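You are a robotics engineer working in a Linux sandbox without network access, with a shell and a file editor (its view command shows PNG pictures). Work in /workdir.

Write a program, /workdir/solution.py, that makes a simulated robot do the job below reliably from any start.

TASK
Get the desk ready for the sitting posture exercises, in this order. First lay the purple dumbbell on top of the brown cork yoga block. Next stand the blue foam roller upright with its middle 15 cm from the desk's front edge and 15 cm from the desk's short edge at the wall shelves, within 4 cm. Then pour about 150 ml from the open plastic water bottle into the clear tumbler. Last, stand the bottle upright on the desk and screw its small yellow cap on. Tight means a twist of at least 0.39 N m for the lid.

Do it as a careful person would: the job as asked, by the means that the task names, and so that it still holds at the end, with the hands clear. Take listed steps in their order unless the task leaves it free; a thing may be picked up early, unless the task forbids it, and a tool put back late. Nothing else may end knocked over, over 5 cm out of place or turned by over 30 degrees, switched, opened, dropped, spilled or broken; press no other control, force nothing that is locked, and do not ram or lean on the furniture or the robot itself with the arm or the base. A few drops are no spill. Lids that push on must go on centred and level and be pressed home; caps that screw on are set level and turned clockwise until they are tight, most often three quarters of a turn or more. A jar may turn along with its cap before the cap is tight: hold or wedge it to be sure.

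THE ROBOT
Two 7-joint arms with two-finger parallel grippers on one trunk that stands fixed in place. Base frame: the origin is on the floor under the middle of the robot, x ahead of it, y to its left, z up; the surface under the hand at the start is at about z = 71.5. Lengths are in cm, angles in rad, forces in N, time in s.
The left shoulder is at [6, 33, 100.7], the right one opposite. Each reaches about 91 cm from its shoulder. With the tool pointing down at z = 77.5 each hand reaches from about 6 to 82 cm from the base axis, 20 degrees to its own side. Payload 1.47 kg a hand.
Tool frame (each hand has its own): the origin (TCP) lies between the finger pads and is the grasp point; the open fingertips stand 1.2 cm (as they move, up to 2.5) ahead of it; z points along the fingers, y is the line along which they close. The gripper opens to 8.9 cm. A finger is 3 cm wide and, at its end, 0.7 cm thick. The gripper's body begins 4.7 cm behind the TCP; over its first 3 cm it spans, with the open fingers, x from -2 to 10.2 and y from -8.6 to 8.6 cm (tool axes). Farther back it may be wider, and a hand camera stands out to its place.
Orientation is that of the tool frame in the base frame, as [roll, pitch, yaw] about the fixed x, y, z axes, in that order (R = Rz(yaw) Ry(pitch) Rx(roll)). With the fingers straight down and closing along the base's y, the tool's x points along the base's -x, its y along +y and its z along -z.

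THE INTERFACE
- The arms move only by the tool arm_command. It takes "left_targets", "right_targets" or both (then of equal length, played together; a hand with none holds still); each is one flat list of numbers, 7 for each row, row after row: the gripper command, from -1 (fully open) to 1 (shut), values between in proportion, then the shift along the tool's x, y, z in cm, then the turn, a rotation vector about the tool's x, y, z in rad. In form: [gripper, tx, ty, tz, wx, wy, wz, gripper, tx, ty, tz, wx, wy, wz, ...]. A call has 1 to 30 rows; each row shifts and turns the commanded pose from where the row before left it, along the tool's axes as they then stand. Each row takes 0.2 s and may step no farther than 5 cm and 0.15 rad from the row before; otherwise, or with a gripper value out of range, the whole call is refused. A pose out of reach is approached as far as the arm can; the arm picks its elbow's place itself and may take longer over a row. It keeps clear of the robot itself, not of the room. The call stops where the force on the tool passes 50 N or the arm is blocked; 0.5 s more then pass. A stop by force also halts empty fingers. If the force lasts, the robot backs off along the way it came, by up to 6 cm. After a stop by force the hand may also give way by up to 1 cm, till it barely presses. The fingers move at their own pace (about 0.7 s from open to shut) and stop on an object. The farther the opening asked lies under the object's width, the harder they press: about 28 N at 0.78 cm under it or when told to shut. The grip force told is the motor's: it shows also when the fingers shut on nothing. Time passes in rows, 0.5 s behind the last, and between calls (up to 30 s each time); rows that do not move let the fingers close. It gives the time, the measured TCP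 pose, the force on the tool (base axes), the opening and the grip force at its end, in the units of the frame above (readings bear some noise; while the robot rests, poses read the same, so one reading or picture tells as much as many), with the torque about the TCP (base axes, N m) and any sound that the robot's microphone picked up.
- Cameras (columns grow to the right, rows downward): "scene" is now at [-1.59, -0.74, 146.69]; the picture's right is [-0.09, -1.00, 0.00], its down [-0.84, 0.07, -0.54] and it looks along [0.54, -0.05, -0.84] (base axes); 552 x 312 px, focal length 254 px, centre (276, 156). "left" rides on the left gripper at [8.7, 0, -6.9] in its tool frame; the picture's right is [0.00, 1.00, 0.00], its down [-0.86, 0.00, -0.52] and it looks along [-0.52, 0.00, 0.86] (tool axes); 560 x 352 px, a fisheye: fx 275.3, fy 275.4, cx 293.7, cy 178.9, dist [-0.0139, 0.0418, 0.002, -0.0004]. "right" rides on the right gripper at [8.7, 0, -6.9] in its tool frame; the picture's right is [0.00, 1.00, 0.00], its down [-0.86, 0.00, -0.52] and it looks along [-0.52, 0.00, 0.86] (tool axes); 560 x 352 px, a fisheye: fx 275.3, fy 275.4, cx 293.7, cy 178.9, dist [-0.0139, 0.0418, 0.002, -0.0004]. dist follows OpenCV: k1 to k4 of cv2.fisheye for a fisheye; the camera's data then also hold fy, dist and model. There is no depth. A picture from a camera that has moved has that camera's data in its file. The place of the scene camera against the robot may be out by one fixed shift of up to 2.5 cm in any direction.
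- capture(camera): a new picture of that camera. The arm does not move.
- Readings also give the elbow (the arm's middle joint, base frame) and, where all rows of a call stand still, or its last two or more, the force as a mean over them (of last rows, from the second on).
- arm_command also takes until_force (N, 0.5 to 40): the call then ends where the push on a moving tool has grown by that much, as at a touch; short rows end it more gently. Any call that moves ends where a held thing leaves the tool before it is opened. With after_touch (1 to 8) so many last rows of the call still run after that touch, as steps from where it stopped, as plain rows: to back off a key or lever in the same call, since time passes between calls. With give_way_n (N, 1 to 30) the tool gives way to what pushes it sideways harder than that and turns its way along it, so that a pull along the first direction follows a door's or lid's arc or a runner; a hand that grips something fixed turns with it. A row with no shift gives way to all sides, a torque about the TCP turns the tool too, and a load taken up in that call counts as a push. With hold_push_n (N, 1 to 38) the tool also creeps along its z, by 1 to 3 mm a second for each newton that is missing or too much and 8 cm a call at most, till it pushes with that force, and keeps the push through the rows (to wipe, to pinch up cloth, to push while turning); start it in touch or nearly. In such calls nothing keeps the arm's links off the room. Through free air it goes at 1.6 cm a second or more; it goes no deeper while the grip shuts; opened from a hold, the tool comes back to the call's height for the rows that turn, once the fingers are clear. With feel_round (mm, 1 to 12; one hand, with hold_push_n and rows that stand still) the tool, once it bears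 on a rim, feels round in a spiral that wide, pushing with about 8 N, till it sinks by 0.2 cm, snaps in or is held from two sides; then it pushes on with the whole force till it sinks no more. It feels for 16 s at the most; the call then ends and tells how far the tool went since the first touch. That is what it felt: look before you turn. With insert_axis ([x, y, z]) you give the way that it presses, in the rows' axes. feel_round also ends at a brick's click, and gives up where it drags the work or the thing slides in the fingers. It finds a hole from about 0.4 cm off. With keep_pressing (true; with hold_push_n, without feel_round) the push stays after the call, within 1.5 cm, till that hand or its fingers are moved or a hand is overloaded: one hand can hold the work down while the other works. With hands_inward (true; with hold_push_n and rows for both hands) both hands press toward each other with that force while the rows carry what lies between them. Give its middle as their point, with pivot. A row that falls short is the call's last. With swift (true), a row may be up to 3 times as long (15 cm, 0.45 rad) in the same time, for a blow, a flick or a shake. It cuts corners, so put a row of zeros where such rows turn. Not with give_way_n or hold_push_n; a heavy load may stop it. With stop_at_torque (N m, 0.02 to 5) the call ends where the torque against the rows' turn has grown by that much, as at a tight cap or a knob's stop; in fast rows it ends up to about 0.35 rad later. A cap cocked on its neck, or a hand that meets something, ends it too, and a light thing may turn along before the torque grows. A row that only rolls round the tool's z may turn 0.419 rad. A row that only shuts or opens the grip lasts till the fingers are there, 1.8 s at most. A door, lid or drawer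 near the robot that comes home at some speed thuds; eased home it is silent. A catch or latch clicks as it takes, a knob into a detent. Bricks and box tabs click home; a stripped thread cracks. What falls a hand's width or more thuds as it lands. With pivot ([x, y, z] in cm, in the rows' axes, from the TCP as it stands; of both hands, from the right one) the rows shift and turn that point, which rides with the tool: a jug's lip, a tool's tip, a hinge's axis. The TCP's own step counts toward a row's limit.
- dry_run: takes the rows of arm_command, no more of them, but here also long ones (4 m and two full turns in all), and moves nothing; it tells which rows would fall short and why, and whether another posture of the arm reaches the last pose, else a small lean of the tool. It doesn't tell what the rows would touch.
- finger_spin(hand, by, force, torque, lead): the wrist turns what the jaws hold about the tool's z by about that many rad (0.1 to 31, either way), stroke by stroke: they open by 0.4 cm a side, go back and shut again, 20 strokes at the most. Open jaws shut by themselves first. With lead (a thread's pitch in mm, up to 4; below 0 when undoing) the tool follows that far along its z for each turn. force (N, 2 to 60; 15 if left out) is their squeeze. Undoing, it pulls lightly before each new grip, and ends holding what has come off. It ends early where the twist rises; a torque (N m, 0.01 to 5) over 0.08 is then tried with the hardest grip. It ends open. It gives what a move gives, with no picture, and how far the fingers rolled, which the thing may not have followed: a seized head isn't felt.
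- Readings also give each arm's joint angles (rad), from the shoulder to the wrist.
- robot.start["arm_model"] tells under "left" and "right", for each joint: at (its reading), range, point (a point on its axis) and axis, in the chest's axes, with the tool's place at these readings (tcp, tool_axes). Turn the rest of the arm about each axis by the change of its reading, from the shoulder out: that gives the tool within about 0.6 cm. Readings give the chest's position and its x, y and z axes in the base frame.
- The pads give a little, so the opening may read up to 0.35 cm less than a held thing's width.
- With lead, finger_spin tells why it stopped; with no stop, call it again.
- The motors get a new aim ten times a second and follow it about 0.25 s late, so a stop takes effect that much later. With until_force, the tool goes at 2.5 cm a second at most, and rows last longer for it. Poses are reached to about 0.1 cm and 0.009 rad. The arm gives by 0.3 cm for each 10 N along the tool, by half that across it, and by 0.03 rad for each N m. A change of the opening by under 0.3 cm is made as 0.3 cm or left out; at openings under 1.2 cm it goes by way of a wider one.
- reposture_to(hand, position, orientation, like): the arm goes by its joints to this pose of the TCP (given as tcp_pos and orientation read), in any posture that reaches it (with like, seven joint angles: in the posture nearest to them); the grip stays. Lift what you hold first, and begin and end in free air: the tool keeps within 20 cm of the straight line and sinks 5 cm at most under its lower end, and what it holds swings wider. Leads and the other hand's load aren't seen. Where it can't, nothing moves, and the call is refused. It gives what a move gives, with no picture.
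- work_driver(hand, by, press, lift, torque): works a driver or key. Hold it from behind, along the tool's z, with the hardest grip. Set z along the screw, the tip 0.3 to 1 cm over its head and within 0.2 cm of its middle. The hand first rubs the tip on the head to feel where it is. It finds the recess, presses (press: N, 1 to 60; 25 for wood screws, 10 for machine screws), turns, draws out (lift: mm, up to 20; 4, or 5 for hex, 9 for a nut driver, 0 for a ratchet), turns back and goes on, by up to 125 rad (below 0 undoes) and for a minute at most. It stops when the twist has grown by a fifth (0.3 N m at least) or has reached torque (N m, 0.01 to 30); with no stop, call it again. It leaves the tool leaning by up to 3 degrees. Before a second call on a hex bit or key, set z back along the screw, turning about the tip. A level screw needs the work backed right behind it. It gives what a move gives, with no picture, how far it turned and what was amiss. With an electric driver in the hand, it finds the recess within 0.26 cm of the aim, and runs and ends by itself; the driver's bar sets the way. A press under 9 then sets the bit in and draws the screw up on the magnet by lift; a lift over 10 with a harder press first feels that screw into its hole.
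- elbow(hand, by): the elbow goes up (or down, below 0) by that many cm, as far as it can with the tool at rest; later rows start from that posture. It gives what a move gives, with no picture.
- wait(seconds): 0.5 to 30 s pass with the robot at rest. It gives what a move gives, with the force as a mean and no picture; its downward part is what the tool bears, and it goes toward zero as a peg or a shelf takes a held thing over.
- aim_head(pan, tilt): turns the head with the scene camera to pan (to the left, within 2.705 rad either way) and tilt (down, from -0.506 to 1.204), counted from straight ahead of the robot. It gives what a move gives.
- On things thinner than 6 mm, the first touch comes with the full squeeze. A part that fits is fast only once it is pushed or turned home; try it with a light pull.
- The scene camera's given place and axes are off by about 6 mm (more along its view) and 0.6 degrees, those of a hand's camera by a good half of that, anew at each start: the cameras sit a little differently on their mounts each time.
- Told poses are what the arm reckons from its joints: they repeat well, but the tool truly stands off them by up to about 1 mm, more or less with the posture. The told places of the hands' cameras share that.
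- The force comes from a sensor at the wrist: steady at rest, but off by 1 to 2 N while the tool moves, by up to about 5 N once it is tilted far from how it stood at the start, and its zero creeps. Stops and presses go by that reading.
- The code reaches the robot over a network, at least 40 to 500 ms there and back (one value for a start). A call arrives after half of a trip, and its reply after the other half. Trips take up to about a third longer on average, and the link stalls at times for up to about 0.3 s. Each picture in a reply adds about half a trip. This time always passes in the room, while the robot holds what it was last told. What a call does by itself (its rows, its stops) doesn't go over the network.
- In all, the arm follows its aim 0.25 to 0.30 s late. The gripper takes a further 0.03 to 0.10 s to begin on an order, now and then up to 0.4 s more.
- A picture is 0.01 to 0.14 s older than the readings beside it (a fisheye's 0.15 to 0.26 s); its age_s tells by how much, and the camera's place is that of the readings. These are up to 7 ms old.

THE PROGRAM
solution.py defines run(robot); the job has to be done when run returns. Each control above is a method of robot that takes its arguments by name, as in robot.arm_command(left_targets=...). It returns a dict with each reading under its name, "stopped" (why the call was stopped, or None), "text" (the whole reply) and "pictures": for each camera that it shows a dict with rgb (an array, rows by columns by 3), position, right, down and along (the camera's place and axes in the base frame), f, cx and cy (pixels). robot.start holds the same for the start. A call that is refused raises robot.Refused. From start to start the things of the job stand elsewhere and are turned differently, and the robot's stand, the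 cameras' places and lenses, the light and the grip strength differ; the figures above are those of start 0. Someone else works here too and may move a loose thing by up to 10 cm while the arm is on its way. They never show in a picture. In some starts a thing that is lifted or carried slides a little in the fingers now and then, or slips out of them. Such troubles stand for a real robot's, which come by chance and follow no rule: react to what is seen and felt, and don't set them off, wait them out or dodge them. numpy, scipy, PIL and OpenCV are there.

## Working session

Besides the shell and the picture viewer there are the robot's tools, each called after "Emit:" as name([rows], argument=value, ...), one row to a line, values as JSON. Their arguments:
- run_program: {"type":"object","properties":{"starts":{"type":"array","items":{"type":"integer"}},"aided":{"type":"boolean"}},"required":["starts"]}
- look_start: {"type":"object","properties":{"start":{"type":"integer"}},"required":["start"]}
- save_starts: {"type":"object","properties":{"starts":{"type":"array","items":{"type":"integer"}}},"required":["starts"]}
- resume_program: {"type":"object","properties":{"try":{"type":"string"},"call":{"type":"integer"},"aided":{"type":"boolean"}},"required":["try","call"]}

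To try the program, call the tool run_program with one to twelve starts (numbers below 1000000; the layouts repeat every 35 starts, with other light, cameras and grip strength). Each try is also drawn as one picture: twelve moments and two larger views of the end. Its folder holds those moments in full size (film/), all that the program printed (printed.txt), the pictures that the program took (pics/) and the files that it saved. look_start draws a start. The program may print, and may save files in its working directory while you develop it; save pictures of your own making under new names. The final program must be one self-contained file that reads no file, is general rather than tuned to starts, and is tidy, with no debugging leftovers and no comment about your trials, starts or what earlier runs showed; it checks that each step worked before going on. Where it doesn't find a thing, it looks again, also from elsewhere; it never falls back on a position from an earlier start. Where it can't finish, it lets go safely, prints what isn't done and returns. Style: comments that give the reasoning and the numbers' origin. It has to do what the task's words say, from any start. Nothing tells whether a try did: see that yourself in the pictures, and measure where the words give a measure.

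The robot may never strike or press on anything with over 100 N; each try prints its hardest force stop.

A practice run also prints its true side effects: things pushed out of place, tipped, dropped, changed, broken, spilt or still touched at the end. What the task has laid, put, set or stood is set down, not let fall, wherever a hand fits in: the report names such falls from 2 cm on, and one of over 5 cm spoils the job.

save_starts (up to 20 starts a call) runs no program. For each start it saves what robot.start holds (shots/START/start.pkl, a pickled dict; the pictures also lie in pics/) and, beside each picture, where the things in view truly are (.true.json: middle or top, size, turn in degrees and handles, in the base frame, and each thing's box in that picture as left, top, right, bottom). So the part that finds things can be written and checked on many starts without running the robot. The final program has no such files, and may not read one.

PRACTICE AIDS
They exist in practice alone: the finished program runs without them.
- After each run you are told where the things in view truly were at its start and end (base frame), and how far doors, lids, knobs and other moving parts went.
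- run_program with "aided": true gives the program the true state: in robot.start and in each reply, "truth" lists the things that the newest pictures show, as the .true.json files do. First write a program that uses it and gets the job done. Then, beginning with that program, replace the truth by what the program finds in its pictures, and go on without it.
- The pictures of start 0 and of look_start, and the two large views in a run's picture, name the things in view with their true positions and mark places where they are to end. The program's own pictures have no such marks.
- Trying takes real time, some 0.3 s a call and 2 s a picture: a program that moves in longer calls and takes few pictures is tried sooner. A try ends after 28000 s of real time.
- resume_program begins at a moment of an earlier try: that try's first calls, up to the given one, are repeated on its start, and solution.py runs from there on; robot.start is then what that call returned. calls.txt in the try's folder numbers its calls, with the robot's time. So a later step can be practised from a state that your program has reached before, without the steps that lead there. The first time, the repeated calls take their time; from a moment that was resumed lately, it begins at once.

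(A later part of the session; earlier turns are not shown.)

```bash
cd /workdir; cat src/55_find.py
```

```text
# ----------------------------------------------------------------------------
# Finding things. A finder gets some views, the room and, if there is one, the
# last sighting; it gives x, y and turn, or None.
# ----------------------------------------------------------------------------

MOVED_AT_MOST = 13.0     # someone may shift a thing by 10 cm
SEEN_WITHIN = 2.5        # how far two sightings of a thing at rest may differ


def level_grid(low, high, cell, z):
    axes = [np.arange(a, b + cell / 2, cell) for a, b in zip(low, high)]
    return point(np.stack(np.meshgrid(*axes, indexing="ij"), -1), z)


def search_area(room, near, reach=MOVED_AT_MOST):
    """Round the last sighting, or else the desk as far as the arms reach."""
    front, left = room.corner
    low, high = np.array([front + 0.5, left - 125]), np.array([front + 72, left - 0.5])
    if near is None:
        return low, high
    middle = np.clip(near[:2], low, high)
    return np.maximum(low, middle - reach), np.minimum(high, middle + reach)


def peaks(score, grid, apart, count):
    """Places of the highest local maxima, that many cells apart."""
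    tops = np.argwhere((score == ndimage.maximum_filter(score, apart)) & (score > 0))
    return [grid[i, j] for i, j in sorted(tops, key=lambda ij: -score[tuple(ij)])[:count]]


def climb(score, x, steps, rounds):
    """Pattern search, which does not mind a score that is counted in pixels."""
    x, steps = np.array(x, float), np.array(steps, float)
    best = score(x)
    for _ in range(rounds):
        for _ in range(12):
            tries = x + np.vstack([np.diag(steps), -np.diag(steps)])[np.tile(steps, 2) > 0]
            scores = [score(other) for other in tries]
            if max(scores) <= best:
                break
            x, best = tries[np.argmax(scores)], max(scores)
        steps /= 2
    return x, best


# ---- Solid things: by their outline -----------------------------------------


def prism(section, start, end):
    """Points on the edges of a bar along x with that cross-section (y, z)."""
    return np.array([(x, y, z) for x in np.linspace(start, end, 5) for y, z in section])


def drum(radius, bottom, top):
    return np.vstack([ring(z * UP, radius, 28) for z in np.linspace(bottom, top, 3)])


def bell_outline():
    def section(radius, corners):
        return ring(np.zeros(3), radius, corners)[:, :2] + (0, BELL_FLATS / 2)

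    head = section(BELL_FLATS / np.sqrt(3) - ROUNDING, 6)
    inner, outer = BELL_LENGTH / 2 - BELL_HEAD_LENGTH + ROUNDING, BELL_LENGTH / 2 - ROUNDING
    return [prism(head, -outer, -inner), prism(head, inner, outer), prism(section(BELL_HANDLE / 2, 12), -inner, inner)]


def block_outline():
    x, y, z = BLOCK_SIZE / 2 - 0.4       # its edges are well rounded
    return prism([(i * y, BLOCK_SIZE[2] / 2 + k * z) for i in (-1, 0, 1) for k in (-1, 1)], -x, x)


# Each thing as convex parts, with its foot's middle at the origin.
ROUNDING = 0.15      # what rounded edges take off an outline, cm
BELL_OUTLINE = bell_outline()
BLOCK_OUTLINE = [block_outline()]
ROLLER_OUTLINE = [drum(ROLLER_RADIUS - ROUNDING, 0, ROLLER_HEIGHT - ROUNDING)]
ROLLER_CORE = ring(ROLLER_HEIGHT * UP, 5.8, 28)     # the black core and bore, seen from above
CAP_OUTLINE = [drum(CAP_RADIUS - ROUNDING, 0, CAP_HEIGHT - ROUNDING)]


class Outline:
    """Lays a thing's outline over the views. A pixel of its colour counts +1,
    one of another colour -1, and one where something may stand before it 0."""

    def __init__(self, views, colour, parts, floor=DESK_Z, hole=None):
        self.parts, self.floor, self.hole = parts, floor, hole
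        self.votes = {}
        for view in views:
            own, sure = colour(view), view.open.copy()
            if hole is None:
                sure *= (1 - view.blue()) * (1 - view.purple()) * ramp(view.light, 0.28, 0.36)
            self.votes[view] = np.float32(own - (1 - own) * sure)

    def covered(self, view, at):
        """That view's votes under the outline."""
        frame, foot, votes = turn(at[2] * UP), point(at, self.floor), self.votes[view]

        def shape(points):
            return cv2.convexHull(np.int32(16 * view.pixel(points @ frame.T + foot)))[:, 0]

        shapes = [shape(part) for part in self.parts]
        low = np.maximum(np.vstack(shapes).min(0) // 16, 0)
        high = np.minimum(np.vstack(shapes).max(0) // 16 + 2, votes.shape[::-1])
        if (high <= low).any() or unit(foot - view.position) @ view.axes[2] < 0.2:
            return np.zeros(0)
        mask = np.zeros((high - low)[::-1], np.uint8)
        for corners in shapes:
            cv2.fillConvexPoly(mask, np.int32(corners - 16 * low), 1, shift=4)
        if self.hole is not None and view.position[2] > self.floor + self.hole[0, 2]:
            cv2.fillConvexPoly(mask, np.int32(shape(self.hole) - 16 * low), 0, shift=4)
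        return votes[low[1]:high[1], low[0]:high[0]][mask > 0]

    def score(self, at):
        return sum(float(self.covered(view, at).sum()) for view in self.votes)

    def agreement(self, at):
        """Share of the counted pixels that have the colour, and of all that count.
        The views disagree by up to a centimetre, so each is judged at its own best place."""
        places = at + level_grid((-0.5, -0.5), (0.5, 0.5), 0.5, 0.0).reshape(-1, 3)
        votes = np.concatenate([max((self.covered(view, place) for place in places), key=np.sum) for view in self.votes])
        counted = np.abs(votes).sum() + 1e-6
        return np.maximum(votes, 0).sum() / counted, counted / (len(votes) + 1)

    def guesses(self, area, cell, turns):
        """The poses at which the most of some points just inside the thing fall on its colour."""
        points = np.vstack([0.92 * part + 0.08 * part.mean(0) for part in self.parts])
        points = points[np.linspace(0, len(points) - 1, 23).astype(int)]
        grid, yaws = level_grid(*area, cell, self.floor), np.arange(12 if turns else 1) * np.pi / 12
        hits = np.zeros((len(yaws),) + grid.shape[:2])
        for hit, yaw in zip(hits, yaws):
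            spread = (grid[:, :, None] + points @ turn(yaw * UP).T).reshape(len(grid), -1, 3)
            for view, votes in self.votes.items():
                hit += view.sample(np.maximum(votes, 0), spread).reshape(hit.shape + (-1,)).sum(-1)
        return peaks(hits.max(0), point(grid, yaws[hits.argmax(0)]), 5, 4)

    def find(self, area, near, cell, turns, share=0.75):
        """The best fit's score and pose. That share of it must have the colour, and a third be in sight."""
        fits = []
        for guess in self.guesses(area, cell, turns) + ([] if near is None else [near]):
            at, score = climb(self.score, guess, (cell, cell, 0.16 * turns), 6)
            right, seen = self.agreement(at)
            inside = (area[0] - 1 < at[:2]).all() and (at[:2] < area[1] + 1).all()
            if right > share and seen > 0.33 and score > 30 and inside:
                fits.append((score, at))
        return max(fits, key=lambda fit: fit[0], default=(0, None))


def find_roller(views, room, near):
    return Outline(views, View.blue, ROLLER_OUTLINE, hole=ROLLER_CORE).find(search_area(room, near), near, 1.5, False)[1]


def find_block(views, room, near):
    return Outline(views, View.cork, BLOCK_OUTLINE).find(search_area(room, near), near, 1.5, True)[1]


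def find_dumbbell(views, room, near):
    """Tries the block's top as well as the desk, and notes which one it lies on."""
    def fit(floor):
        return Outline(views, View.purple, BELL_OUTLINE, floor).find(search_area(room, near), near, 1.5, True)

    floor, (score, at) = DESK_Z, fit(DESK_Z)
    if "block" in room.at:
        top = DESK_Z + BLOCK_SIZE[2]
        on_top = fit(top)
        if on_top[0] > score and room.solid("block").distance(point(on_top[1], top - 1)) < 0:
            at, floor = on_top[1], top
    if at is not None:
        room.bell_floor = floor
    return at


def find_cap(views, room, near):
    """Glare may bleach its top, or the bottle hide it in one view. Other
    yellow things are larger: the cap's colour must end with its outline."""
    area = search_area(room, near)
    area[1][0] = min(area[1][0], room.corner[0] + 35)
    at = Outline(views, View.yellow, CAP_OUTLINE).find(area, near, 0.5, False, 0.55)[1]
    if at is None or Outline(views, View.yellow, [drum(2 * CAP_RADIUS, 0, CAP_HEIGHT)]).agreement(at)[0] > 0.5:
        return None
    # The middle of the colour's hull is finer than the outline's fit.
    grid = level_grid(at[:2] - 2.6, at[:2] + 2.6, 0.04, DESK_Z + CAP_HEIGHT / 2)
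    colour = ndimage.gaussian_filter(sum(view.sample(view.yellow(), grid) for view in views), 2)
    hull = cv2.moments(cv2.convexHull(np.float32(grid[colour > colour.max() / 2][:, :2])))
    return np.array([hull["m10"], hull["m01"], 0.0]) / hull["m00"]


# ---- Clear things: by a ring ------------------------------------------------


def ring_contrast(view, image, centre, radius, width):
    """For 36 places round a level ring: the image on it, less the image beside it."""
    rings = np.array([ring(centre, radius + side * width, 36) for side in (0, -1, 1)])
    on, inside, outside = view.sample(image, rings)
    return on - (inside + outside) / 2


def find_ring(views, images, room, near, z, radius, width):
    """The level ring that the images show best. One view cannot tell it from a
    larger ring farther off, so a search takes two, and two thirds of its length.
    To confirm a known place two fifths will do, if they stand out clearly."""
    if near is None and len(views) < 2:
        return None
    hidden, least = (33, 0.03) if near is None else (60, 0.12)
    area, cell = search_area(room, near, SEEN_WITHIN), width / 4
    grid = level_grid(area[0] - radius - width, area[1] + radius + width, cell, z)
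    reach = radius + 1.6 * width
    off = (norm(level_grid((-reach, -reach), (reach, reach), cell, 0.0)) - radius) / (width / 2)
    kernel = np.float32((1 - off ** 2) * np.exp(-off ** 2 / 2))
    total = 0
    for view, image in zip(views, images):
        # The views disagree by up to half a centimetre, so each one's peaks are widened.
        match = cv2.filter2D(view.sample(image, grid), -1, kernel - kernel.mean())
        total = total + ndimage.maximum_filter(np.maximum(match, 0), 1 + 2 * int(0.4 / cell) * (len(views) > 1))
    best, found = least, None
    for place in peaks(ndimage.gaussian_filter(total, 1), grid, int(radius / cell), 6):
        fits = []
        for view, image in zip(views, images):
            centre, _ = climb(lambda p: ring_contrast(view, image, p, radius, width).mean(), place, (0.2, 0.2, 0), 4)
            fits.append((np.percentile(ring_contrast(view, image, centre, radius, width), hidden), *centre[:2]))
        fits = np.array(sorted(fits, reverse=True)[:2])
        centre = fits[:, 1:].mean(0)
        inside = (area[0] - 0.5 < centre).all() and (centre < area[1] + 0.5).all()
        if fits[:, 0].mean() > best and fits[-1, 0] > least / 2 and inside:
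            best, found = fits[:, 0].mean(), point(centre, 0.0)
    find_ring.best = best  # DEV
    return found


def yellowness(view):
    return ramp(np.abs(wrap(view.hue + 82, 360)), 24, 14) * ramp(view.saturation, 0.03, 0.5)


def find_bottle(views, room, near):
    return find_ring(views, [yellowness(view) for view in views], room, near, DESK_Z + COLLAR_HEIGHT, COLLAR_RADIUS, 0.8)


def thin_dark_lines(view):
    light = np.log(np.float32(view.light))
    return ramp(cv2.morphologyEx(light, cv2.MORPH_BLACKHAT, np.ones((7, 7), np.uint8)), 0.02, 0.25)


def find_tumbler(views, room, near):
    return find_ring(views, [thin_dark_lines(view) for view in views], room, near,
                     DESK_Z + GLASS_HEIGHT, GLASS_RADIUS - 0.1, 0.7)


FINDERS = {"roller": find_roller, "block": find_block, "dumbbell": find_dumbbell,
           "bottle": find_bottle, "tumbler": find_tumbler, "cap": find_cap}


# ---- Water, and things in the hand ------------------------------------------


def near_wall(view, at, z, radius):
    """Points on the side of an upright vessel that faces the camera: a row for each height z."""
    facing = np.arctan2(*(view.position[:2] - at[:2])[::-1]) + np.linspace(-0.9, 0.9, 50)
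    return point(at, DESK_Z + z)[:, None] + np.reshape(radius, (-1, 1, 1)) * heading(facing)


class Water:
    """Its surface shows as a greenish, darker disc. Along the tumbler's near
    wall the disc's edge is a level step, which stands out best against a
    picture of the same camera from before the pouring."""

    cell, blur = 0.04, 0.24      # cm

    def __init__(self, view, at, ml):
        self.z = np.arange(GLASS_BASE - 0.9, GLASS_HEIGHT - 0.6, self.cell)
        self.wall = near_wall(view, at, self.z, np.interp(self.z, (GLASS_BASE, GLASS_HEIGHT), GLASS_BORE))
        self.first, self.first_ml = self.tint(view), ml

    def tint(self, view):
        return view.sample(view.redness + 0.1 * np.log(view.light), self.wall).mean(1)

    def ml(self, view):
        """The step is 0.017 to 0.06 high, grain up to 0.01. The first 10 ml make none."""
        slope = ndimage.gaussian_filter1d(self.tint(view) - self.first, self.blur / self.cell, order=1, mode="nearest")
        step = -slope / self.cell * self.blur * np.sqrt(2 * np.pi) * (GLASS_BASE + 0.2 < self.z) * (self.z < 7.5)
        view.level = (self.z[np.argmax(step)], 10 * step.max())  # DEV
        return GLASS_ML_PER_CM * (self.z[np.argmax(step)] - GLASS_BASE) if step.max() > 0.012 else self.first_ml


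class Rim:
    """The tumbler's rim in the pictures of a camera at rest. Glare and what is
    behind it hide parts of it, so each picture is held against the first."""

    def __init__(self, view, at):
        self.centre = point(at, DESK_Z + GLASS_HEIGHT)
        self.first = self.contrast(view)

    def contrast(self, view):
        return np.maximum(ring_contrast(view, thin_dark_lines(view), self.centre, GLASS_RADIUS - 0.1, 0.7), 0)

    def remains(self, view):
        """The share that still shows, of what the robot does not hide: over 0.6
        with the bottle's neck before it, and about 0.1 of a rim that is gone."""
        shown = view.sample(view.open, ring(self.centre, GLASS_RADIUS, 36)[None])[0] + 0.01
        return np.sum(shown * np.minimum(self.contrast(view), self.first)) / np.sum(shown * self.first)


class Label:
    """The blue band round the foot of the bottle's label, seen from the hand
    that grips it. While the bottle keeps its place there, the band keeps its pixels."""

    cell = 0.05

    def __init__(self, view, at):
        self.pixels = np.float32(view.pixel(near_wall(view, at, np.arange(2.0, 9.5, self.cell), BOTTLE_RADIUS)))
        self.first = self.edges(view)

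    def edges(self, view):
        # Squared, the near side's band outweighs the far side's, which shows through the water.
        blue = np.float32(view.label_blue() * np.minimum(2 * view.saturation, 1) ** 2)
        band = cv2.remap(blue, self.pixels, None, cv2.INTER_LINEAR).mean(1)
        view.band = band  # DEV
        if band.max() < 0.1:
            raise Again("the bottle is not between the fingers")
        return ndimage.gaussian_filter1d(band, 2, order=1, mode="nearest")

    def slide(self, view):
        return self.cell * (np.argmax(np.correlate(self.first, self.edges(view), "full")) + 1 - len(self.first))


def print_on_dumbbell(view, middle, outward):
    """The pale "1 kg" on an end face as if seen head-on, centred; None if it does not show."""
    across, down = np.meshgrid(*[np.arange(-64, 65) * 0.05] * 2)
    face = middle + across[..., None] * np.cross(UP, outward) - down[..., None] * UP
    inside = ndimage.binary_fill_holes(view.sample(view.purple(), face) > 0.5)
    inside = ndimage.binary_erosion(inside, iterations=4) & (np.hypot(across, down) < 2.3)
    if inside.mean() < 0.3:      # the whole disc is 0.4 of the patch
        return None
    saturation = view.sample(view.saturation, face)
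    ink = inside * ramp(saturation / np.median(saturation[inside]), 0.8, 0.4)
    if ink.mean() < 0.005:
        return None
    ink = ndimage.gaussian_filter(ndimage.shift(ink, 64 - np.array(ndimage.center_of_mass(ink)), order=1), 1.5)
    return ink / np.linalg.norm(ink)


def sixths_between(before, after):
    """By how many sixths of a turn, anticlockwise, the one print is turned from the other."""
    return max(range(-2, 4), key=lambda k: np.sum(after * ndimage.rotate(before, 60 * k, reshape=False, order=1)))


def find_held_cap(view, place, frame):
    """Where the cap's middle shows along the line between the fingers."""
    y, z = np.meshgrid(np.arange(-2.4, 2.41, 0.04), np.arange(-1.0, 6.3, 0.04))
    cap = view.sample(view.colour(-76, 22, 0.33), place + y[..., None] * frame[:, 1] + z[..., None] * frame[:, 2])
    patches = ndimage.label(ndimage.binary_opening(cap > 0.5, iterations=3))[0]
    largest = patches == 1 + np.argmax(np.bincount(patches.ravel(), minlength=2)[1:])
    if largest.mean() < 0.1:
        raise Again("the cap is not in the fingers")
    return y[largest].mean()


def cap_is_on(view, bottle):
    outline = Outline([view], View.yellow, CAP_OUTLINE, DESK_Z + BOTTLE_HEIGHT - 0.9)
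    return outline.find((bottle[:2] - SEEN_WITHIN, bottle[:2] + SEEN_WITHIN), bottle, 0.5, False, 0.55)[1] is not None


# ---- The desk ---------------------------------------------------------------


def find_edge(views, grid):
    """The row of the grid at which the pale desk top begins after the darker floor."""
    steps, counts = 0, 1e-6
    for view in views:
        pale = ramp(view.light, 0.55, 0.85) * ramp(view.saturation, 0.25, 0.12)
        past_roller = view.open * (1 - view.blue()) * (view.light > 0.28)       # its core is black
        value, seen = view.sample(pale, grid), view.sample(past_roller, grid) > 0.9
        both = seen[8:] & seen[:-8]
        steps = steps + ((value[8:] - value[:-8]) * both).sum(1)
        counts = counts + both.sum(1)
    step = np.where(counts > 0.3 * grid.shape[1], steps / counts, 0)
    if step.max() < 0.4:
        return None
    runs = ndimage.label(step > 0.6 * step.max())[0]
    rows = runs == runs[np.argmax(step)]
    return np.average(grid[4:-4, 0][rows], axis=0, weights=step[rows])


def find_desk_corner(views):
    front = find_edge(views, level_grid((10, -20), (45, 35), 0.15, DESK_Z))
    if front is None:
        return None
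    left = find_edge(views, level_grid((front[0] + 1, 25), (front[0] + 25, 68), 0.15, DESK_Z).swapaxes(0, 1)[::-1])
    return None if left is None else np.array([front[0], left[1]])
```

```bash
cd /workdir; cat src/65_motions.py
```

```text
# ----------------------------------------------------------------------------
# The motions of the job.
# ----------------------------------------------------------------------------

LOW = ("desk", "timer", "low row", "cap")      # what fingers come close to down at the desk


def in_tool(balls, place, frame):
    """Balls given in the base frame (m by 4), as seen from each of the tool poses."""
    centres = (balls[:, :3] - place[..., None, :]) @ frame
    return np.concatenate([centres, np.broadcast_to(balls[:, 3:], centres.shape[:-1] + (1,))], -1)


def upright_balls(at, shape):
    return np.array([(at[0], at[1], DESK_Z + z, radius) for z, radius in shape])


def level(x, y):
    return point(np.stack([x, y], -1), 0.0)


def camera_pose(eye, target, top):
    """Tool pose that puts the hand camera at eye, looking at target, with top up in the picture."""
    frame = tool_frame(target - eye, top) @ turn((0, CAMERA_LEAN, 0))
    return eye - apply(frame, CAMERA_IN_TOOL), frame


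class Watch(Motion):
    """Stand where the hand's camera sees the points past the other arm and the roller."""

    samples = 2500
    least_gap = 1.5

    def __init__(self, arm, room, points, other_arm, slope=(0.45, 1.2), distance=(28, 65), unlike=(),
                 bearing=(-np.pi, np.pi)):
        self.spans = {"bearing": bearing, "slope": slope, "distance": distance, "roll": (-np.pi, np.pi)}
        super().__init__(arm, room)
        self.points, self.other_arm, self.unlike = points, other_arm, unlike

    def draw(self, n, rng):
        return rng.uniform(self.low, self.high, (n, len(self.low)))

    def eye(self, c):
        outward = heading(c["bearing"]) * np.cos(c["slope"])[:, None] + UP * np.sin(c["slope"])[:, None]
        return self.points.mean(0) + outward * c["distance"][:, None]

    def steps(self, c):
        eye, target = self.eye(c), self.points.mean(0)
        top = apply(turn_about(unit(target - eye), c["roll"]), UP)
        return {"watch": Step(*camera_pose(eye, target, top), FULL_OPENING)}

    def dislike(self, c):
        eye = self.eye(c)
        shares = np.linspace(0.06, 0.85, 12)[:, None, None, None]
        sight = self.points + shares * (eye[:, None] - self.points)
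        hidden = np.zeros(sight.shape[1:3], bool)
        for blocker in [self.other_arm] + [self.room.solid(name) for name in self.room.at if name == "roller"]:
            hidden |= (blocker.distance(sight) < 0).any(0)
        same = sum(np.maximum(25 - norm(eye - other), 0) for other in self.unlike)
        crowded = np.maximum(15 - self.other_arm.distance(eye), 0)
        return 40 * hidden.mean(1) + 0.12 * c["distance"] + 0.5 * same + 0.3 * crowded


class WatchTumbler(Watch):
    """Glass and water show best against the bare front part of the desk."""

    def dislike(self, c):
        sight = self.points - self.eye(c)[:, None]
        behind = self.points + sight * ((DESK_Z - self.points[:, 2]) / sight[..., 2])[..., None]
        depth = behind[..., 0] - self.room.corner[0]
        return super().dislike(c) + 12 * ((depth < 0.5) | (depth > 27)).mean(1)


class Survey(Motion):
    """Pictures from 54 cm over the desk, where the hand clears the roller by
    14 cm. Leaning 25 degrees, they reach from before the desk's front edge to
    its back, and the fingers hide only the back. The last one is from beyond
    the desk's short edge, where the roller cannot hide that."""

    spans = {"yaw": (-0.4, 0.4), "aside": (-3, 3)}
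    stations = {"right": (-14, -42), "left": (6, 31, 54)}
    samples, least_gap = 500, 1.0

    def steps(self, c):
        steps, ahead = {}, heading(c["yaw"])
        for y in self.stations[self.hand]:
            eye = np.array([24.0, y, DESK_Z + 54]) + level(0 * c["aside"], c["aside"])
            steps[y] = Step(*camera_pose(eye, eye + np.tan(0.44) * ahead - UP, -ahead), FULL_OPENING)
        return steps

    def dislike(self, c):
        return 10 * np.abs(c["yaw"]) + 0.2 * np.abs(c["aside"])


class BackOff(Motion):
    """Draw the open fingers straight back from a thing, then rise to free air."""

    spans = {"back": (4, 8), "rise": (0, 18), "ahead": (-12, 12), "aside": (-12, 12)}
    least_gap = -1.4

    def __init__(self, arm, room, pose, opening, thing):
        super().__init__(arm, room)
        self.start, self.opening, self.thing = pose, opening, thing

    def steps(self, c):
        place, frame = self.start
        back = place + c["back"][:, None] * (0.2 * UP - frame[:, 2])
        away = back + level(c["ahead"], c["aside"]) + UP * c["rise"][:, None]
        return {"back": Step(back, frame, self.opening, None, LOW + ("block", "other arm"), (self.thing,)),
                "away": Step(away, frame, self.opening)}

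    def dislike(self, c):
        return 8 - c["back"] + 0.6 * (18 - c["rise"]) + 0.1 * np.hypot(c["ahead"], c["aside"])


class LayDumbbell(Motion):
    """Take the handle across its middle and lay it along the block's middle."""

    spans = {"flip": (-1, 1), "roll": (-0.5, 0.5), "pitch": (-0.55, 0.55), "turn": (-np.pi, np.pi),
             "skew": (-0.3, 0.3), "ahead": (-8, 25), "aside": (-20, 12), "higher": (0, 28)}
    in_hand = ("flip", "roll", "pitch")
    samples = 4000
    opening, snug = 5.0, 3.6     # 1 cm to spare on each side of the handle; once it is centred, a third of that
    faces = 0            # by how many faces of its heads it is rolled on the way

    def goal(self, c):
        """Where its middle is to lie, how far it turns on the way, and at what height it travels."""
        at, block = self.room.at["dumbbell"], self.room.at["block"]
        swing = c["turn"] + wrap(block[2] - at[2] - c["turn"], np.pi) + c["skew"]
        laid = point(block, DESK_Z + BLOCK_SIZE[2] + BELL_FLATS / 2)
        return laid, swing, laid[2] + 3.0        # also clears the desk's low row

    def setback(self, frame, opening):
        """From the TCP to the handle's axis: leaning fingers go as deep as
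        they can, open or shut, with their lowest corner 0.2 cm over the floor."""
        sink = np.abs(frame[:, 2, :])
        lowest = np.maximum(*(sink @ (1.5, gap / 2 + 0.7, tip_reach(gap)) for gap in (opening, BELL_HANDLE)))
        return ((lowest + 0.2 - BELL_FLATS / 2) / sink[:, 2])[:, None]

    def steps(self, c):
        at = self.room.at["dumbbell"]
        middle, along = point(at, self.room.bell_floor + BELL_FLATS / 2), heading(at[2])
        frame = (turn_about(along, c["roll"]) @ turn_about(np.cross(UP, along), c["pitch"])
                 @ fingers_down(at[2] + np.pi * (c["flip"] > 0)))
        goal, swing, height = self.goal(c)
        via_frame, laid_frame = (turn_about(UP, share * swing) @ turn_about(along, share * self.faces * np.pi / 3) @ frame
                                 for share in (0.5, 1.0))
        back = np.maximum(self.setback(frame, self.snug), self.setback(laid_frame, self.snug))
        place, laid = middle - back * frame[..., 2], goal - back * laid_frame[..., 2]
        away = UP - frame[..., 2] * (1, 1, 0)
        near, up = place - 6.5 * frame[..., 2], place + (height - middle[2]) * away
        over = laid + (height - goal[..., 2:]) * UP
        via = (up + over) / 2 + level(c["ahead"], c["aside"]) + UP * c["higher"][:, None]
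        load = in_tool(np.array([(*(middle + s * along), r) for s, r in
                                 ((-6.4, 3.0), (-2, 1.6), (2, 1.6), (6.4, 3.0))]), place, frame)
        held, low = ("dumbbell",), LOW + ("block",)
        return {"hover": Step(near + 12 * away, frame, self.opening),
                "near": Step(near, frame, self.opening, None, low + held),
                "grasp": Step(middle - self.setback(frame, self.opening) * frame[..., 2], frame, self.opening, None, low + held),
                "deep": Step(place, frame, self.snug, None, low + held),
                "up": Step(up, frame, BELL_HANDLE, load, low, held),
                "via": Step(via, via_frame, BELL_HANDLE, load, ("desk",), held),
                "over": Step(over, laid_frame, BELL_HANDLE, load, ("desk",), held),
                "down": Step(laid, laid_frame, self.snug, load, low, held),
                "off": Step(laid - 8 * laid_frame[..., 2], laid_frame, self.snug, None, low, held)}

    def dislike(self, c):
        # Upright fingers reach farthest past the handle and hold it best.
        return (12 * c["roll"] ** 2 + 8 * c["pitch"] ** 2 + 15 * c["skew"] ** 2 + 0.2 * c["higher"]
                + 0.02 * np.hypot(c["ahead"], c["aside"]))


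class RollDumbbell(LayDumbbell):
    """Take it leaning one way and lay it on a free spot of the desk leaning
    the other way, on the next face of its heads. With no faces, just make room for that."""

    least_gap = 0.3

    def __init__(self, arm, room, faces):
        self.faces = faces
        self.spans = {**self.spans, "roll": sorted((-0.42 * faces, -0.63 * faces)) if faces else self.spans["roll"],
                      "turn": (-1.6, 1.6), "ahead": (-8, 8), "aside": (-8, 8), "higher": (0, 8),
                      "behind front": (10, 22), "from left": (10, 80)}
        del self.spans["skew"]
        super().__init__(arm, room)

    def draw(self, n, rng):
        return rng.uniform(self.low, self.high, (n, len(self.low)))

    def spot(self, c):
        return self.room.corner + np.stack([c["behind front"], -c["from left"]], -1)

    def goal(self, c):
        return point(self.spot(c), DESK_Z + BELL_FLATS / 2), c["turn"], self.room.bell_floor + BELL_FLATS / 2 + 2.0

    def dislike(self, c):
        spot = self.spot(c)
        cost = 0.08 * norm(spot - self.room.at["dumbbell"][:2]) + 0.5 * np.abs(c["turn"]) + 0.5 * c["higher"]
        for name, wanted in (("cap", 13), ("bottle", 20), ("tumbler", 16), ("roller", 24), ("block", 21)):
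            cost = cost + (0.2 if self.faces else 1.0) * np.maximum(wanted - norm(spot - self.room.at[name][:2]), 0)
        return cost + 8 * c["pitch"] ** 2 + 0.05 * np.hypot(c["ahead"], c["aside"])


class StandRoller(Motion):
    """The roller is wider than the jaws but hollow: take it by its wall, from
    above, and carry it just clear of the desk."""

    spans = {"side": (-np.pi, np.pi), "flip": (-1, 1), "spin": (-0.4, 0.4), "ahead": (-14, 14),
             "aside": (-14, 14), "off_x": (-2, 2), "off_y": (-2, 2)}
    in_hand = ("side", "flip")
    opening = 5.0
    lift = 2.5
    depth = 1.5          # TCP under the rim: the pads hold 4 cm, the camera stays 3 cm clear

    def grasp(self, c, xy, spin):
        side = c["side"] + spin
        place = point(xy, DESK_Z + ROLLER_HEIGHT - self.depth) + heading(side) * (ROLLER_RADIUS + ROLLER_BORE) / 2
        return place, fingers_down(side + np.where(c["flip"] > 0, 1, -1) * np.pi / 2)

    def steps(self, c):
        at, lift = self.room.at["roller"], self.lift * UP
        goal = point(self.room.roller_goal(), 0.0) + level(c["off_x"], c["off_y"])
        place, frame = self.grasp(c, at, 0.0)
        via, via_frame = self.grasp(c, (goal + point(at, 0.0)) / 2 + level(c["ahead"], c["aside"]), c["spin"] / 2)
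        stood, stood_frame = self.grasp(c, goal, c["spin"])
        load = in_tool(upright_balls(at, [(z, ROLLER_RADIUS) for z in (2, 7, 14, 21)]), place, frame)
        held, wall = ("roller",), ROLLER_RADIUS - ROLLER_BORE
        return {"hover": Step(place + 15 * UP, frame, self.opening),
                "near": Step(place + 7 * UP, frame, self.opening),
                "grasp": Step(place, frame, self.opening, None, (), held),
                "up": Step(place + lift, frame, wall, load, LOW + ("block", "dumbbell"), held),
                "via": Step(via + lift, via_frame, wall, load, ("desk",), held),
                "over": Step(stood + lift, stood_frame, wall, load, ("desk",), held),
                "down": Step(stood, stood_frame, wall, load, ("desk",), held),
                "off": Step(stood + 9 * UP, stood_frame, self.opening, None, (), held)}

    def dislike(self, c):
        return 3 * np.hypot(c["off_x"], c["off_y"]) + 2 * c["spin"] ** 2 + 0.1 * np.hypot(c["ahead"], c["aside"])


class HoldBottle(Motion):
    """Take the bottle from the side, slanting down so that the forearm
    passes over the other things, with the camera underneath."""

    spans = {"approach": (-1.9, 1.9), "pitch": (0.3, 0.47)}      # any steeper, the palm would touch the bottle
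    in_hand = ("approach", "pitch")
    closing_in = ("before", "grasp")
    opening = FULL_OPENING
    height = 9.3         # pads inside the straight part (to 12.5), near the water's middle
    short = 0.9          # the TCP stays this far before the bottle's axis, for the palm's sake

    def __init__(self, arm, room):
        super().__init__(arm, room)
        self.outward = np.arctan2(*(room.at["bottle"][:2] - arm.shoulder[:2])[::-1])

    def slanted(self, c, pitch, back, height):
        ahead = heading(self.outward + c["approach"])
        return (point(self.room.at["bottle"], DESK_Z + height) - back * ahead,
                tool_frame(ahead - UP * np.tan(pitch)[..., None], -UP))

    def grasp(self, c):
        return self.slanted(c, c["pitch"], self.short, self.height)

    def steps(self, c):
        # Pitched by 1 rad the camera looks down onto the yellow collar at 26 degrees.
        return {"hover": Step(*self.slanted(c, 1.1, 8, 33), FULL_OPENING),
                "near": Step(*self.slanted(c, 1.0, 5, 27), FULL_OPENING),
                "before": Step(*self.slanted(c, c["pitch"], 3.5, 17), FULL_OPENING, None, ("bottle",)),
                "grasp": Step(*self.grasp(c), FULL_OPENING, None, (), ("bottle",))}


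class LiftBottle(HoldBottle):
    lift = 3.0
    shape = ((2.6, 3.3), (6, 3.3), (9, 3.3), (12, 3.3), (15, 2.7), (17.5, 1.9), (20, 1.7))     # heights and radii

    def steps(self, c):
        place, frame = self.grasp(c)
        load = in_tool(upright_balls(self.room.at["bottle"], self.shape), place, frame)
        return {**super().steps(c), "up": Step(place + self.lift * UP, frame, 2 * BOTTLE_RADIUS, load, LOW, ("bottle",))}


class Pour(LiftBottle):
    """Carry the bottle low to the tumbler and tilt it there."""

    spans = {**HoldBottle.spans, "spin": (-1.3, 1.3), "toward": (-2.0, 2.0), "ahead": (-12, 12), "aside": (-12, 12)}
    samples = 10000
    steepest = np.radians(99)        # leaves about 20 ml in the bottle

    def __init__(self, arm, room):
        super().__init__(arm, room)
        self.mouth = BOTTLE_HEIGHT - self.height     # from the pads to the lip, along the bottle

    def tilted(self, c, tilt):
        """Tool pose at that tilt. The lip is over the tumbler from 40 degrees
        on, before even a full bottle runs, and as low as the bottle's foot over
        the desk and its neck over the rim allow."""
        toward = heading(self.outward + c["approach"] + c["spin"] + c["toward"])
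        lean = turn(np.cross(UP, toward) * tilt)
        height = max(BOTTLE_HEIGHT * np.cos(tilt) + 2.0 * np.sin(tilt) + np.interp(tilt, (0, 0.9), (self.lift, 1.8)),
                     GLASS_HEIGHT + np.interp(tilt, (1.0, 1.5), (3.6, 2.2)))
        lip = point(self.room.at["tumbler"], DESK_Z + height) - toward * np.interp(tilt, (0, 0.7), (10.5, 1.1))
        grip = BOTTLE_LIP * toward + self.mouth * UP + self.short * heading(self.outward + c["approach"] + c["spin"])
        return (lip - apply(lean, grip),
                lean @ turn_about(UP, c["spin"]) @ self.grasp(c)[1])

    def at_tilt(self, tilt):
        place, frame = self.tilted(self.named(self.choice[None]), tilt)
        return place[0], frame[0]

    def steps(self, c):
        steps = super().steps(c)
        up, beside = steps["up"], self.tilted(c, 0.0)
        via = (up.place + beside[0]) / 2 + level(c["ahead"], c["aside"])
        held = up._replace(touch=("desk",))
        steps["via"] = held._replace(place=via, frame=turn_about(UP, c["spin"] / 2) @ up.frame)
        steps["beside"] = Step(*beside, *held[2:])
        # The neck has to come close to the rim, so only the body counts from here on.
        for tilt in np.linspace(0, self.steepest, 7)[1:]:
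            steps[tilt] = Step(*self.tilted(c, tilt), *held._replace(load=up.load[:, :4])[2:])
        return steps

    def dislike(self, c):
        # Tilting about the closing line would leave the weight to the pads' friction alone.
        cost = 3 * np.cos(c["toward"]) ** 2 + 0.05 * np.hypot(c["ahead"], c["aside"])
        # While it is upright the bottle stays over the desk, where it could be set down.
        beside = self.tilted(c, 0.0)[0][:, 0]
        via = (self.room.at["bottle"][0] + beside) / 2 + c["ahead"]
        return cost + 2 * np.maximum(self.room.corner[0] + 3.5 - np.minimum(beside, via), 0)


class StandBottle(Motion):
    """Set the held, upright bottle down on a free spot, with room round it
    for the hand that will hold it and the one that fetches the cap."""

    spans = {"to_x": (-30, 30), "to_y": (-30, 45), "spin": (-1.5, 1.5), "ahead": (-12, 12), "aside": (-10, 10)}
    tries = 2000

    def __init__(self, arm, room, pose, cramped):
        super().__init__(arm, room)
        self.start, self.cramped = pose, cramped
        self.ahead = unit(pose[1][:, 2] * (1, 1, 0))
        self.axis = pose[0] + Pour.short * self.ahead

    def spot(self, c):
        return point(self.axis, DESK_Z + Pour.height) + level(c["to_x"], c["to_y"])

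    def steps(self, c):
        place, frame = self.start
        balls = upright_balls(self.axis, Pour.shape) + (0, 0, place[2] - Pour.height - DESK_Z, 0)
        held = (2 * BOTTLE_RADIUS, in_tool(balls, place, frame), ("desk",), ("bottle",))
        spin = turn_about(UP, c["spin"])
        stood, stood_frame = self.spot(c) - Pour.short * apply(spin, self.ahead), spin @ frame
        over = stood + Pour.lift * UP
        via = (place + over) / 2 + level(c["ahead"], c["aside"])
        off = stood - 6 * stood_frame[..., 2] + 1.2 * UP
        return {"via": Step(via, turn_about(UP, c["spin"] / 2) @ frame, *held),
                "over": Step(over, stood_frame, *held),
                "down": Step(stood, stood_frame, FULL_OPENING, *held[1:]),
                "off": Step(off, stood_frame, FULL_OPENING, None, (), ("bottle",)),
                "away": Step(off + 10 * UP, stood_frame, FULL_OPENING, None, (), ("bottle",))}

    def dislike(self, c):
        spot, front = self.spot(c)[:, :2], self.room.corner[0]
        # Well out in front of the trunk both arms reach the bottle without crowding each other.
        cost = 0.25 * norm(spot - (front + 20, -12)) + 0.05 * np.hypot(c["ahead"], c["aside"])
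        for name, wanted in (("cap", 18), ("tumbler", 14), ("roller", 26)):
            cost = cost + np.maximum(wanted - norm(spot - self.room.at[name][:2]), 0)
        for other in self.cramped:
            cost = cost + np.maximum(12 - norm(spot - other[:2]), 0)
        via = (self.start[0][0] + spot[:, 0]) / 2 + c["ahead"]
        return cost + 10 * np.maximum(front + 7 - spot[:, 0], 0) + 2 * np.maximum(front + 3.5 - via, 0)


class Aside:
    """Makes a motion that lifts a thing stand it a little farther from the dumbbell."""

    thing = None

    def __init__(self, arm, room):
        self.spans = {**self.spans, "way": (-1.3, 1.3), "far": (4, 10)}
        super().__init__(arm, room)

    def shift(self, c):
        away = np.arctan2(*(self.room.at[self.thing] - self.room.at["dumbbell"])[1::-1])
        return heading(away + c["way"]) * c["far"][:, None]

    def steps(self, c):
        steps = {name: step for name, step in super().steps(c).items() if name not in ("via", "over", "down", "off")}
        up = steps["up"] = steps["up"]._replace(touch=LOW + ("block", "dumbbell"))
        over = steps["over"] = up._replace(place=up.place + self.shift(c), touch=("desk", "dumbbell"))
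        return {**steps, "down": over._replace(place=steps["grasp"].place + self.shift(c))}

    def dislike(self, c):
        room, radius = self.room, ROUND_THINGS[self.thing][0]
        spot = (room.at[self.thing] + self.shift(c))[:, :2]
        overhang = np.maximum(radius + 1 - (spot - room.corner) * (1, -1), 0).sum(1)
        too_soon = np.maximum(ROLLER_TOLERANCE + 2 - norm(spot - room.roller_goal()), 0)     # its turn comes later
        return 3 * c["way"] ** 2 + 10 - c["far"] + 20 * (overhang + too_soon)


class BottleAside(Aside, LiftBottle):
    thing = "bottle"


class RollerAside(Aside, StandRoller):
    thing = "roller"


class PutCapOn(Motion):
    """Take the cap from above and bring it onto the neck, with room to twist.
    The camera sees the collar from "over" just as it saw the cap from "near",
    so its own errors are the same in both and cancel."""

    spans = {"yaw": (-np.pi, np.pi), "spin": (-1.6, 1.6)}
    in_hand = ("yaw",)
    samples = 1500
    opening = 5.2
    height = 0.2 + tip_reach(2 * CAP_RADIUS)     # TCP over the cap's lower edge
    stroke = 1.4         # what finger_spin turns the hand by, with a margin
    viewing = 9.5        # TCP over what the camera measures

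    def steps(self, c):
        place, frame = point(self.room.at["cap"], DESK_Z + self.height), fingers_down(c["yaw"])
        seat, yaw = point(self.room.at["bottle"], DESK_Z + BOTTLE_HEIGHT - CAP_SINK + self.height), c["yaw"] + c["spin"]
        over = point(seat, DESK_Z + COLLAR_HEIGHT + self.viewing)
        on = (self.opening, None, ("bottle", "other arm"))
        return {"hover": Step(place + 19 * UP, frame, self.opening),
                "near": Step(point(place, DESK_Z + CAP_HEIGHT / 2 + self.viewing), frame, self.opening),
                "grasp": Step(place, frame, self.opening, None, LOW),
                "up": Step(point(place, over[2]), frame, 2 * CAP_RADIUS, None, LOW),
                "over": Step(over, fingers_down(yaw), self.opening),
                "down": Step(seat, fingers_down(yaw), *on),
                "one way": Step(seat, fingers_down(yaw - self.stroke), *on),
                "other way": Step(seat, fingers_down(yaw + self.stroke), *on)}

    def dislike(self, c):
        return 0.3 * np.abs(c["spin"])
```

```bash
cd /workdir; sed -n 1,340p src/70_job.py
```

```text
# ----------------------------------------------------------------------------
# Working with two hands: one does the work, the other lends its camera.
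# ----------------------------------------------------------------------------

OTHER = {"left": "right", "right": "left"}
ATTEMPTS = 8         # at each step

# What the fingers' opening may read on each thing (cm); the roller's foam gives most.
GRIP_WIDTHS = {"dumbbell": (2.3, 3.5), "roller": (0.8, 2.4), "bottle": (5.4, 6.8), "cap": (2.6, 3.5)}
LEAST_WEIGHT = {"dumbbell": 6.5, "roller": 4.2}      # two thirds of what they weigh, N
BELL_SET_DOWN = 12   # more than its weight, so that it is pressed level if it hangs askew, N

# unloaded: the force before the lift. middle: of the thing, in tool axes.
Grip = namedtuple("Grip", "name opening unloaded middle", defaults=(None, None))


class Hands:
    def __init__(self, robot):
        self.rig, self.room = Rig(robot), Room()
        self.arms = self.rig.arms
        self.rng = np.random.default_rng(0)
        self.stale = set()       # things that have to be looked for
        self.held = {}           # the Grip of each hand that has a thing between its fingers
        self.label = None        # on the bottle, while that is held
        self.slid = 0.0          # how far the bottle has slid down in the fingers

    # ---- Moving -------------------------------------------------------------

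    def body(self, hand):
        return Balls.round(self.arms[hand], self.rig.joints(hand), self.rig.width(hand))

    def around(self, hand):
        return {**self.room.obstacles(), "other arm": self.body(OTHER[hand])}

    def around_parked(self, hand, *more):
        """The obstacles if the other arm gets out of the way as far as it can."""
        shoulder = self.arms[OTHER[hand]].shoulder
        fixed = Balls(np.float32([shoulder + z * UP for z in (-15, 0, 8)]), np.float32([9, 15, 14]))
        return {**self.room.obstacles(), "other arm": Balls.joined([fixed, *more])}

    def plan(self, motion, keep_clear=()):
        obstacles = self.around_parked(motion.hand, *keep_clear)
        for _ in range(3):
            motion.plan(self.rig.joints(motion.hand), obstacles, self.rng)
            if motion.gap > motion.least_gap + 1.0:
                break
        if motion.gap < motion.least_gap:
            raise Again(f"no clear way for the {motion.hand} arm")
        return motion

    def adapt(self, motion, begin=None, keep=()):
        hand = motion.hand
        if not motion.adapt(self.rig.joints(hand), self.around(hand), self.rng, begin, keep):
            raise Again(f"no clear way on for the {hand} arm")

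    def route(self, motion, other=None, direct=True):
        """To the motion's first posture; with other, once the other arm is at that one's."""
        hand, obstacles = motion.hand, self.around(motion.hand)
        if other:
            obstacles["other arm"] = Balls.round(other.arm, other.posture, FULL_OPENING)
        return joint_route(motion.arm, self.rig.joints(hand), motion.posture, self.rig.width(hand),
                           obstacles, self.rng, direct)

    def reach(self, motion, route=None):
        """Joint move to the posture in which the motion begins. The controller may refuse a route; then try another."""
        for attempt in range(4):
            route = route if route and not attempt else self.route(motion, direct=not attempt)
            if route and self.rig.swing(motion.hand, route):
                return
        raise Again(f"no route for the {motion.hand} arm")

    def prepare(self, motions, points, during, post=Watch, **how):
        """Picks one of the motions together with a post for the other hand, from
        where that sees the points from that step on, and takes both arms there."""
        pairs = []
        for motion in motions:
            try:
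                if motion.posture is None:
                    self.plan(motion)
                watch = post(self.arms[OTHER[motion.hand]], self.room, points, motion.swept(during), **how)
                pairs.append((motion, self.plan(watch, [motion.swept()])))
            except Again:
                continue
        for pair in sorted(pairs, key=lambda pair: pair[0].cost + 0.6 * pair[1].cost):
            for first, second in (pair, pair[::-1]):
                route = self.route(first)
                next_route = route and self.route(second, first)
                if next_route:
                    self.reach(first, route)
                    self.reach(second, next_route)
                    return pair[0]
        raise Again("no way for the arms past each other")

    def go(self, motion, *names, **how):
        stopped = self.rig.glide(motion.hand, [motion.pose(name) for name in names], **how)
        if stopped:
            raise Again(stopped)

    # ---- Taking and leaving -------------------------------------------------

    def take(self, motion, name):
        """Closes in on a thing and grips it. Someone may move it at any time, so each stage ends with a look."""
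        hand = motion.hand
        self.rig.grip(hand, motion.opening)
        self.spot(name, self.look(hand))
        for _ in range(3):
            self.adapt(motion)
            self.go(motion, "hover", "near")
            if self.spot(name, self.look(hand)) < 1.2:
                break
            self.rig.shift(hand, 8 * UP)
        else:
            raise Again(f"the {name} does not stay where it is seen")
        self.adapt(motion, "near", motion.in_hand)
        self.go(motion, "near")
        self.held[hand] = Grip(name, motion.opening)
        for stage in motion.closing_in:
            # 5 N is well over the 1 to 2 N that the sensor is off while moving.
            self.go(motion, stage, step=1.0, until_force=5)
            view = self.look(hand)
            if (name, stage) == ("bottle", "before"):
                self.confirm_bottle(view)
            elif name == "bottle":       # the collar is out of sight by now
                Label(view, self.room.at[name])
            elif not self.still_there(name, view):
                raise Again(f"the {name} is no longer where it was")
        place, frame = self.rig.pose(hand)
        self.held[hand] = Grip(name, motion.snug or motion.opening, self.rig.weigh(hand),
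                               (point(self.room.at[name], place[2]) - place) @ frame)
        if motion.snug:
            self.rig.grip(hand, 0.0)
            self.rig.grip(hand, motion.snug)
            self.rig.move(hand, motion.pose("deep")[0], step=0.25, ease=False, until_force=4)
        self.rig.grip(hand, 0.0)
        self.check_width(hand)
        if name == "bottle":
            self.label = Label(self.look(hand), self.room.at[name])

    def carry(self, motion, *names, step=2.5, stride=99.0, meanwhile=None):
        """A thing that slides down to the desk still fills the fingers, and
        would be dragged over: so the hand stops every stride cm to make sure."""
        hand = motion.hand
        for name in names:
            (place, frame), (goal, goal_frame) = self.rig.pose(hand), motion.pose(name)
            count = int(norm(goal - place) / stride) + 1
            for share in np.arange(1, count + 1) / count:
                stopped = self.rig.move(hand, place + share * (goal - place),
                                        turn(share * turn_between(frame, goal_frame)) @ frame, step=step, spin=0.1)
                if stopped:
                    raise Again(stopped)
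                self.check_grip(hand)
                if meanwhile:
                    meanwhile()

    def check_width(self, hand):
        name = self.held[hand].name
        if not GRIP_WIDTHS[name][0] < self.rig.width(hand) < GRIP_WIDTHS[name][1]:
            raise Again(f"the fingers are not on the {name}")

    def weight(self, hand):
        return self.held[hand].unloaded - self.rig.weigh(hand)

    def check_grip(self, hand):
        name = self.held[hand].name
        self.check_width(hand)
        if name in LEAST_WEIGHT and self.weight(hand) < LEAST_WEIGHT[name]:
            raise Again(f"the hand does not bear the {name}")
        if name == "bottle":     # too light for the wrist's sensor, which is off by 0.4 N after each move
            self.slid = self.label.slide(self.look(hand))
            if self.slid > LiftBottle.lift - 1:
                raise Again("the bottle has slid down in the fingers")

    def lower(self, hand, z, force):
        """Down until the held thing touches, which is expected at TCP height z."""
        place = self.rig.pose(hand)[0]
        return self.rig.move(hand, point(place, z - 0.9), step=0.25, ease=False, until_force=force)

    def let_go(self, hand):
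        """Opens the fingers and takes the hand up to free air. Gives a look from on the way."""
        name, opening, _, middle = self.held.pop(hand)
        self.rig.grip(hand, opening)
        place, frame = self.rig.pose(hand)
        if middle is not None and name in self.room.at:
            self.room.at[name] = point(place + frame @ middle, self.room.at[name][2])
        motion = BackOff(self.arms[hand], self.room, (place, frame), opening, name)
        planned = motion.adapt(self.rig.joints(hand), self.around(hand), self.rng)
        self.rig.move(hand, motion.pose("back")[0] if planned else place - 6 * frame[:, 2], step=1.5)
        view = self.look(hand)
        if planned:
            self.rig.move(hand, motion.pose("away")[0])
        return view

    def free_hands(self):
        """After a failed attempt: whatever is still held is set down, not dropped."""
        for hand in sorted(self.held, reverse=True):
            if self.rig.asked[hand] == 0 and self.rig.width(hand) > 0.5:
                self.rig.move(hand, point(self.rig.pose(hand)[0], DESK_Z + 2), step=0.5, ease=False, until_force=4)
            self.let_go(hand)

    # ---- Looking ------------------------------------------------------------

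    def look(self, hand):
        return View(self.rig.picture(hand), [self.body(hand), self.body(OTHER[hand])])

    def sight(self, name, views, near=None):
        """Notes where the views show the thing. Tells whether they do."""
        at = FINDERS[name](views, self.room, near)
        if at is not None:
            # Both ends of the dumbbell and the block look alike: keep the turn continuous.
            old = self.room.at.get(name, at)[2]
            self.room.at[name] = np.array([at[0], at[1], old + wrap(at[2] - old, np.pi)])
        return at is not None

    def spot(self, name, *views):
        """Finds a thing again near where it was. Gives how far from there it is."""
        old = self.room.at[name]
        if not self.sight(name, views, old):
            raise Again(f"the {name} is not in sight")
        change = self.room.at[name] - old
        return norm(change[:2]) + 5 * abs(change[2])

    def still_there(self, name, view):
        at = FINDERS[name]([view], self.room, self.room.at[name])
        return at is not None and norm(at[:2] - self.room.at[name][:2]) < 1.5

    def confirm_bottle(self, view):
        """The camera has seen the collar at a slant from above, and now does from
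        below. Its tilt error misjudges the distance both times, in opposite senses."""
        above = self.room.at["bottle"]
        self.spot("bottle", view)
        if abs((self.room.at["bottle"] - above) @ view.axes[0]) > 0.8:
            raise Again("the bottle is no longer where it was")
        self.room.at["bottle"] = (above + self.room.at["bottle"]) / 2

    def seek(self, name):
        """Looks for a thing from ever other places: first where it was, then all over the desk."""
        front, left = self.room.corner
        targets = [self.room.at[name][:2]] * 2 if name in self.room.at else []
        targets += [(front + behind, left - right) for behind, right in ((20, 55), (40, 15), (18, 85), (18, 25))] * 2
        views = []
        for target in targets:
            hand = "left" if target[1] > 0 else "right"
            watch = Watch(self.arms[hand], self.room, ring(point(target, DESK_Z + 5), 10, 6), self.body(OTHER[hand]),
                          (0.8, 1.4), (42, 60), [view.position for view in views])
            try:
                self.reach(self.plan(watch, [self.body(OTHER[hand])]))
            except Again:
                continue
            views.append(self.look(hand))
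            if self.sight(name, views[-3:]):
                self.stale.discard(name)
                return
        raise Trouble(f"the {name} is nowhere to be seen")

    def survey(self, names):
        """Both hands look the desk over for these things, and end well apart."""
        views, turns = [], ["right", "left"]
        for hand in turns:
            motion = Survey(self.arms[hand], self.room)
            try:
                if not motion.adapt(self.rig.joints(hand), self.around(hand), self.rng):
                    self.reach(self.plan(motion, [self.body(OTHER[hand])]))
                for station in motion.stations[hand]:
                    self.go(motion, station)
                    views.append(self.look(hand))
            except Again:
                if len(turns) < 4:       # the other arm may be in the way: that one first
                    turns.append(hand)
        if self.room.corner is None:
            self.room.corner = self.find_corner(views)
        self.stale = {name for name in names if not self.sight(name, views)}

    def find_corner(self, views):
        for shift in ((0, 0, 0), (0, 8, 0), (8, 0, 4), (0, -20, 0)):
            if any(shift):
                self.rig.shift("left", np.array(shift))
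                views = views + [self.look("left")]
            corner = find_desk_corner(views)
            if corner is not None:
                return corner
        raise Trouble("the desk's corner is not to be seen")


# ----------------------------------------------------------------------------
# The job.
# ----------------------------------------------------------------------------


def retained_ml(tilt):
    """Water that the bottle keeps at a tilt: what lies under its lip's level."""
    z = np.arange(0.05, BOTTLE_HEIGHT, 0.1)
    radius = np.interp(z, (0, 1.5, 12.8, 16, 19, BOTTLE_HEIGHT), (2.6, 3.15, 3.15, 2.25, 1.25, 1.1))
    s = np.clip(((BOTTLE_HEIGHT - z) / np.tan(tilt) - 1.1) / radius, -1, 1)
    return 0.1 * np.sum(radius ** 2 * (np.pi / 2 + np.arcsin(s) + s * np.sqrt(1 - s * s)))


def tilt_for(ml):
    tilts = np.linspace(Pour.steepest, 0.8, 80)
    return float(np.interp(ml, [retained_ml(tilt) for tilt in tilts], tilts))


class Job(Hands):
    def __init__(self, robot):
        super().__init__(robot)
        self.first_print = None      # on the dumbbell's end, as it lay at first
        self.rim = None          # the tumbler's, as the watching hand sees it
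        self.tilt = 0.0          # of the bottle
        self.ml = 0.0            # in the tumbler
        self.cramped = []        # spots for the bottle that leave the two hands little room

    def lay_dumbbell(self):
        room = self.room
        for _ in range(7):       # three faces at most, and each may need room to be made first
            faces = self.faces_rolled()
            if not faces or not self.roll_dumbbell(faces):
                break
        if self.dumbbell_is_on_block():
            return
        block = room.solid("block")
        top = block.centre + [(x, y, BLOCK_SIZE[2] / 2) for x in (-10, 0, 10) for y in (-5.5, 5.5)] @ block.frame.T
        try:
            motion = self.prepare([LayDumbbell(self.arms["left"], room)], top, "over", distance=(35, 70))
        except Again:
            self.roll_dumbbell(0)
            raise
        self.take(motion, "dumbbell")
        with self.following_dumbbell("left"):
            self.carry(motion, "up", "via", "over")
            try:
                for _ in range(3):
                    if not self.block_has_moved():
                        break
                    self.adapt(motion, "over", motion.in_hand)
                    self.carry(motion, "over")
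            except Again:        # back to where it lay, which is known to be free
                self.carry(motion, "via", "up")
                self.rig.move("left", motion.pose("deep")[0] + UP, step=1.0, until_force=6)
                raise
            if not self.lower("left", motion.pose("down")[0][2], BELL_SET_DOWN):
                raise Again("the dumbbell did not meet the block")
```

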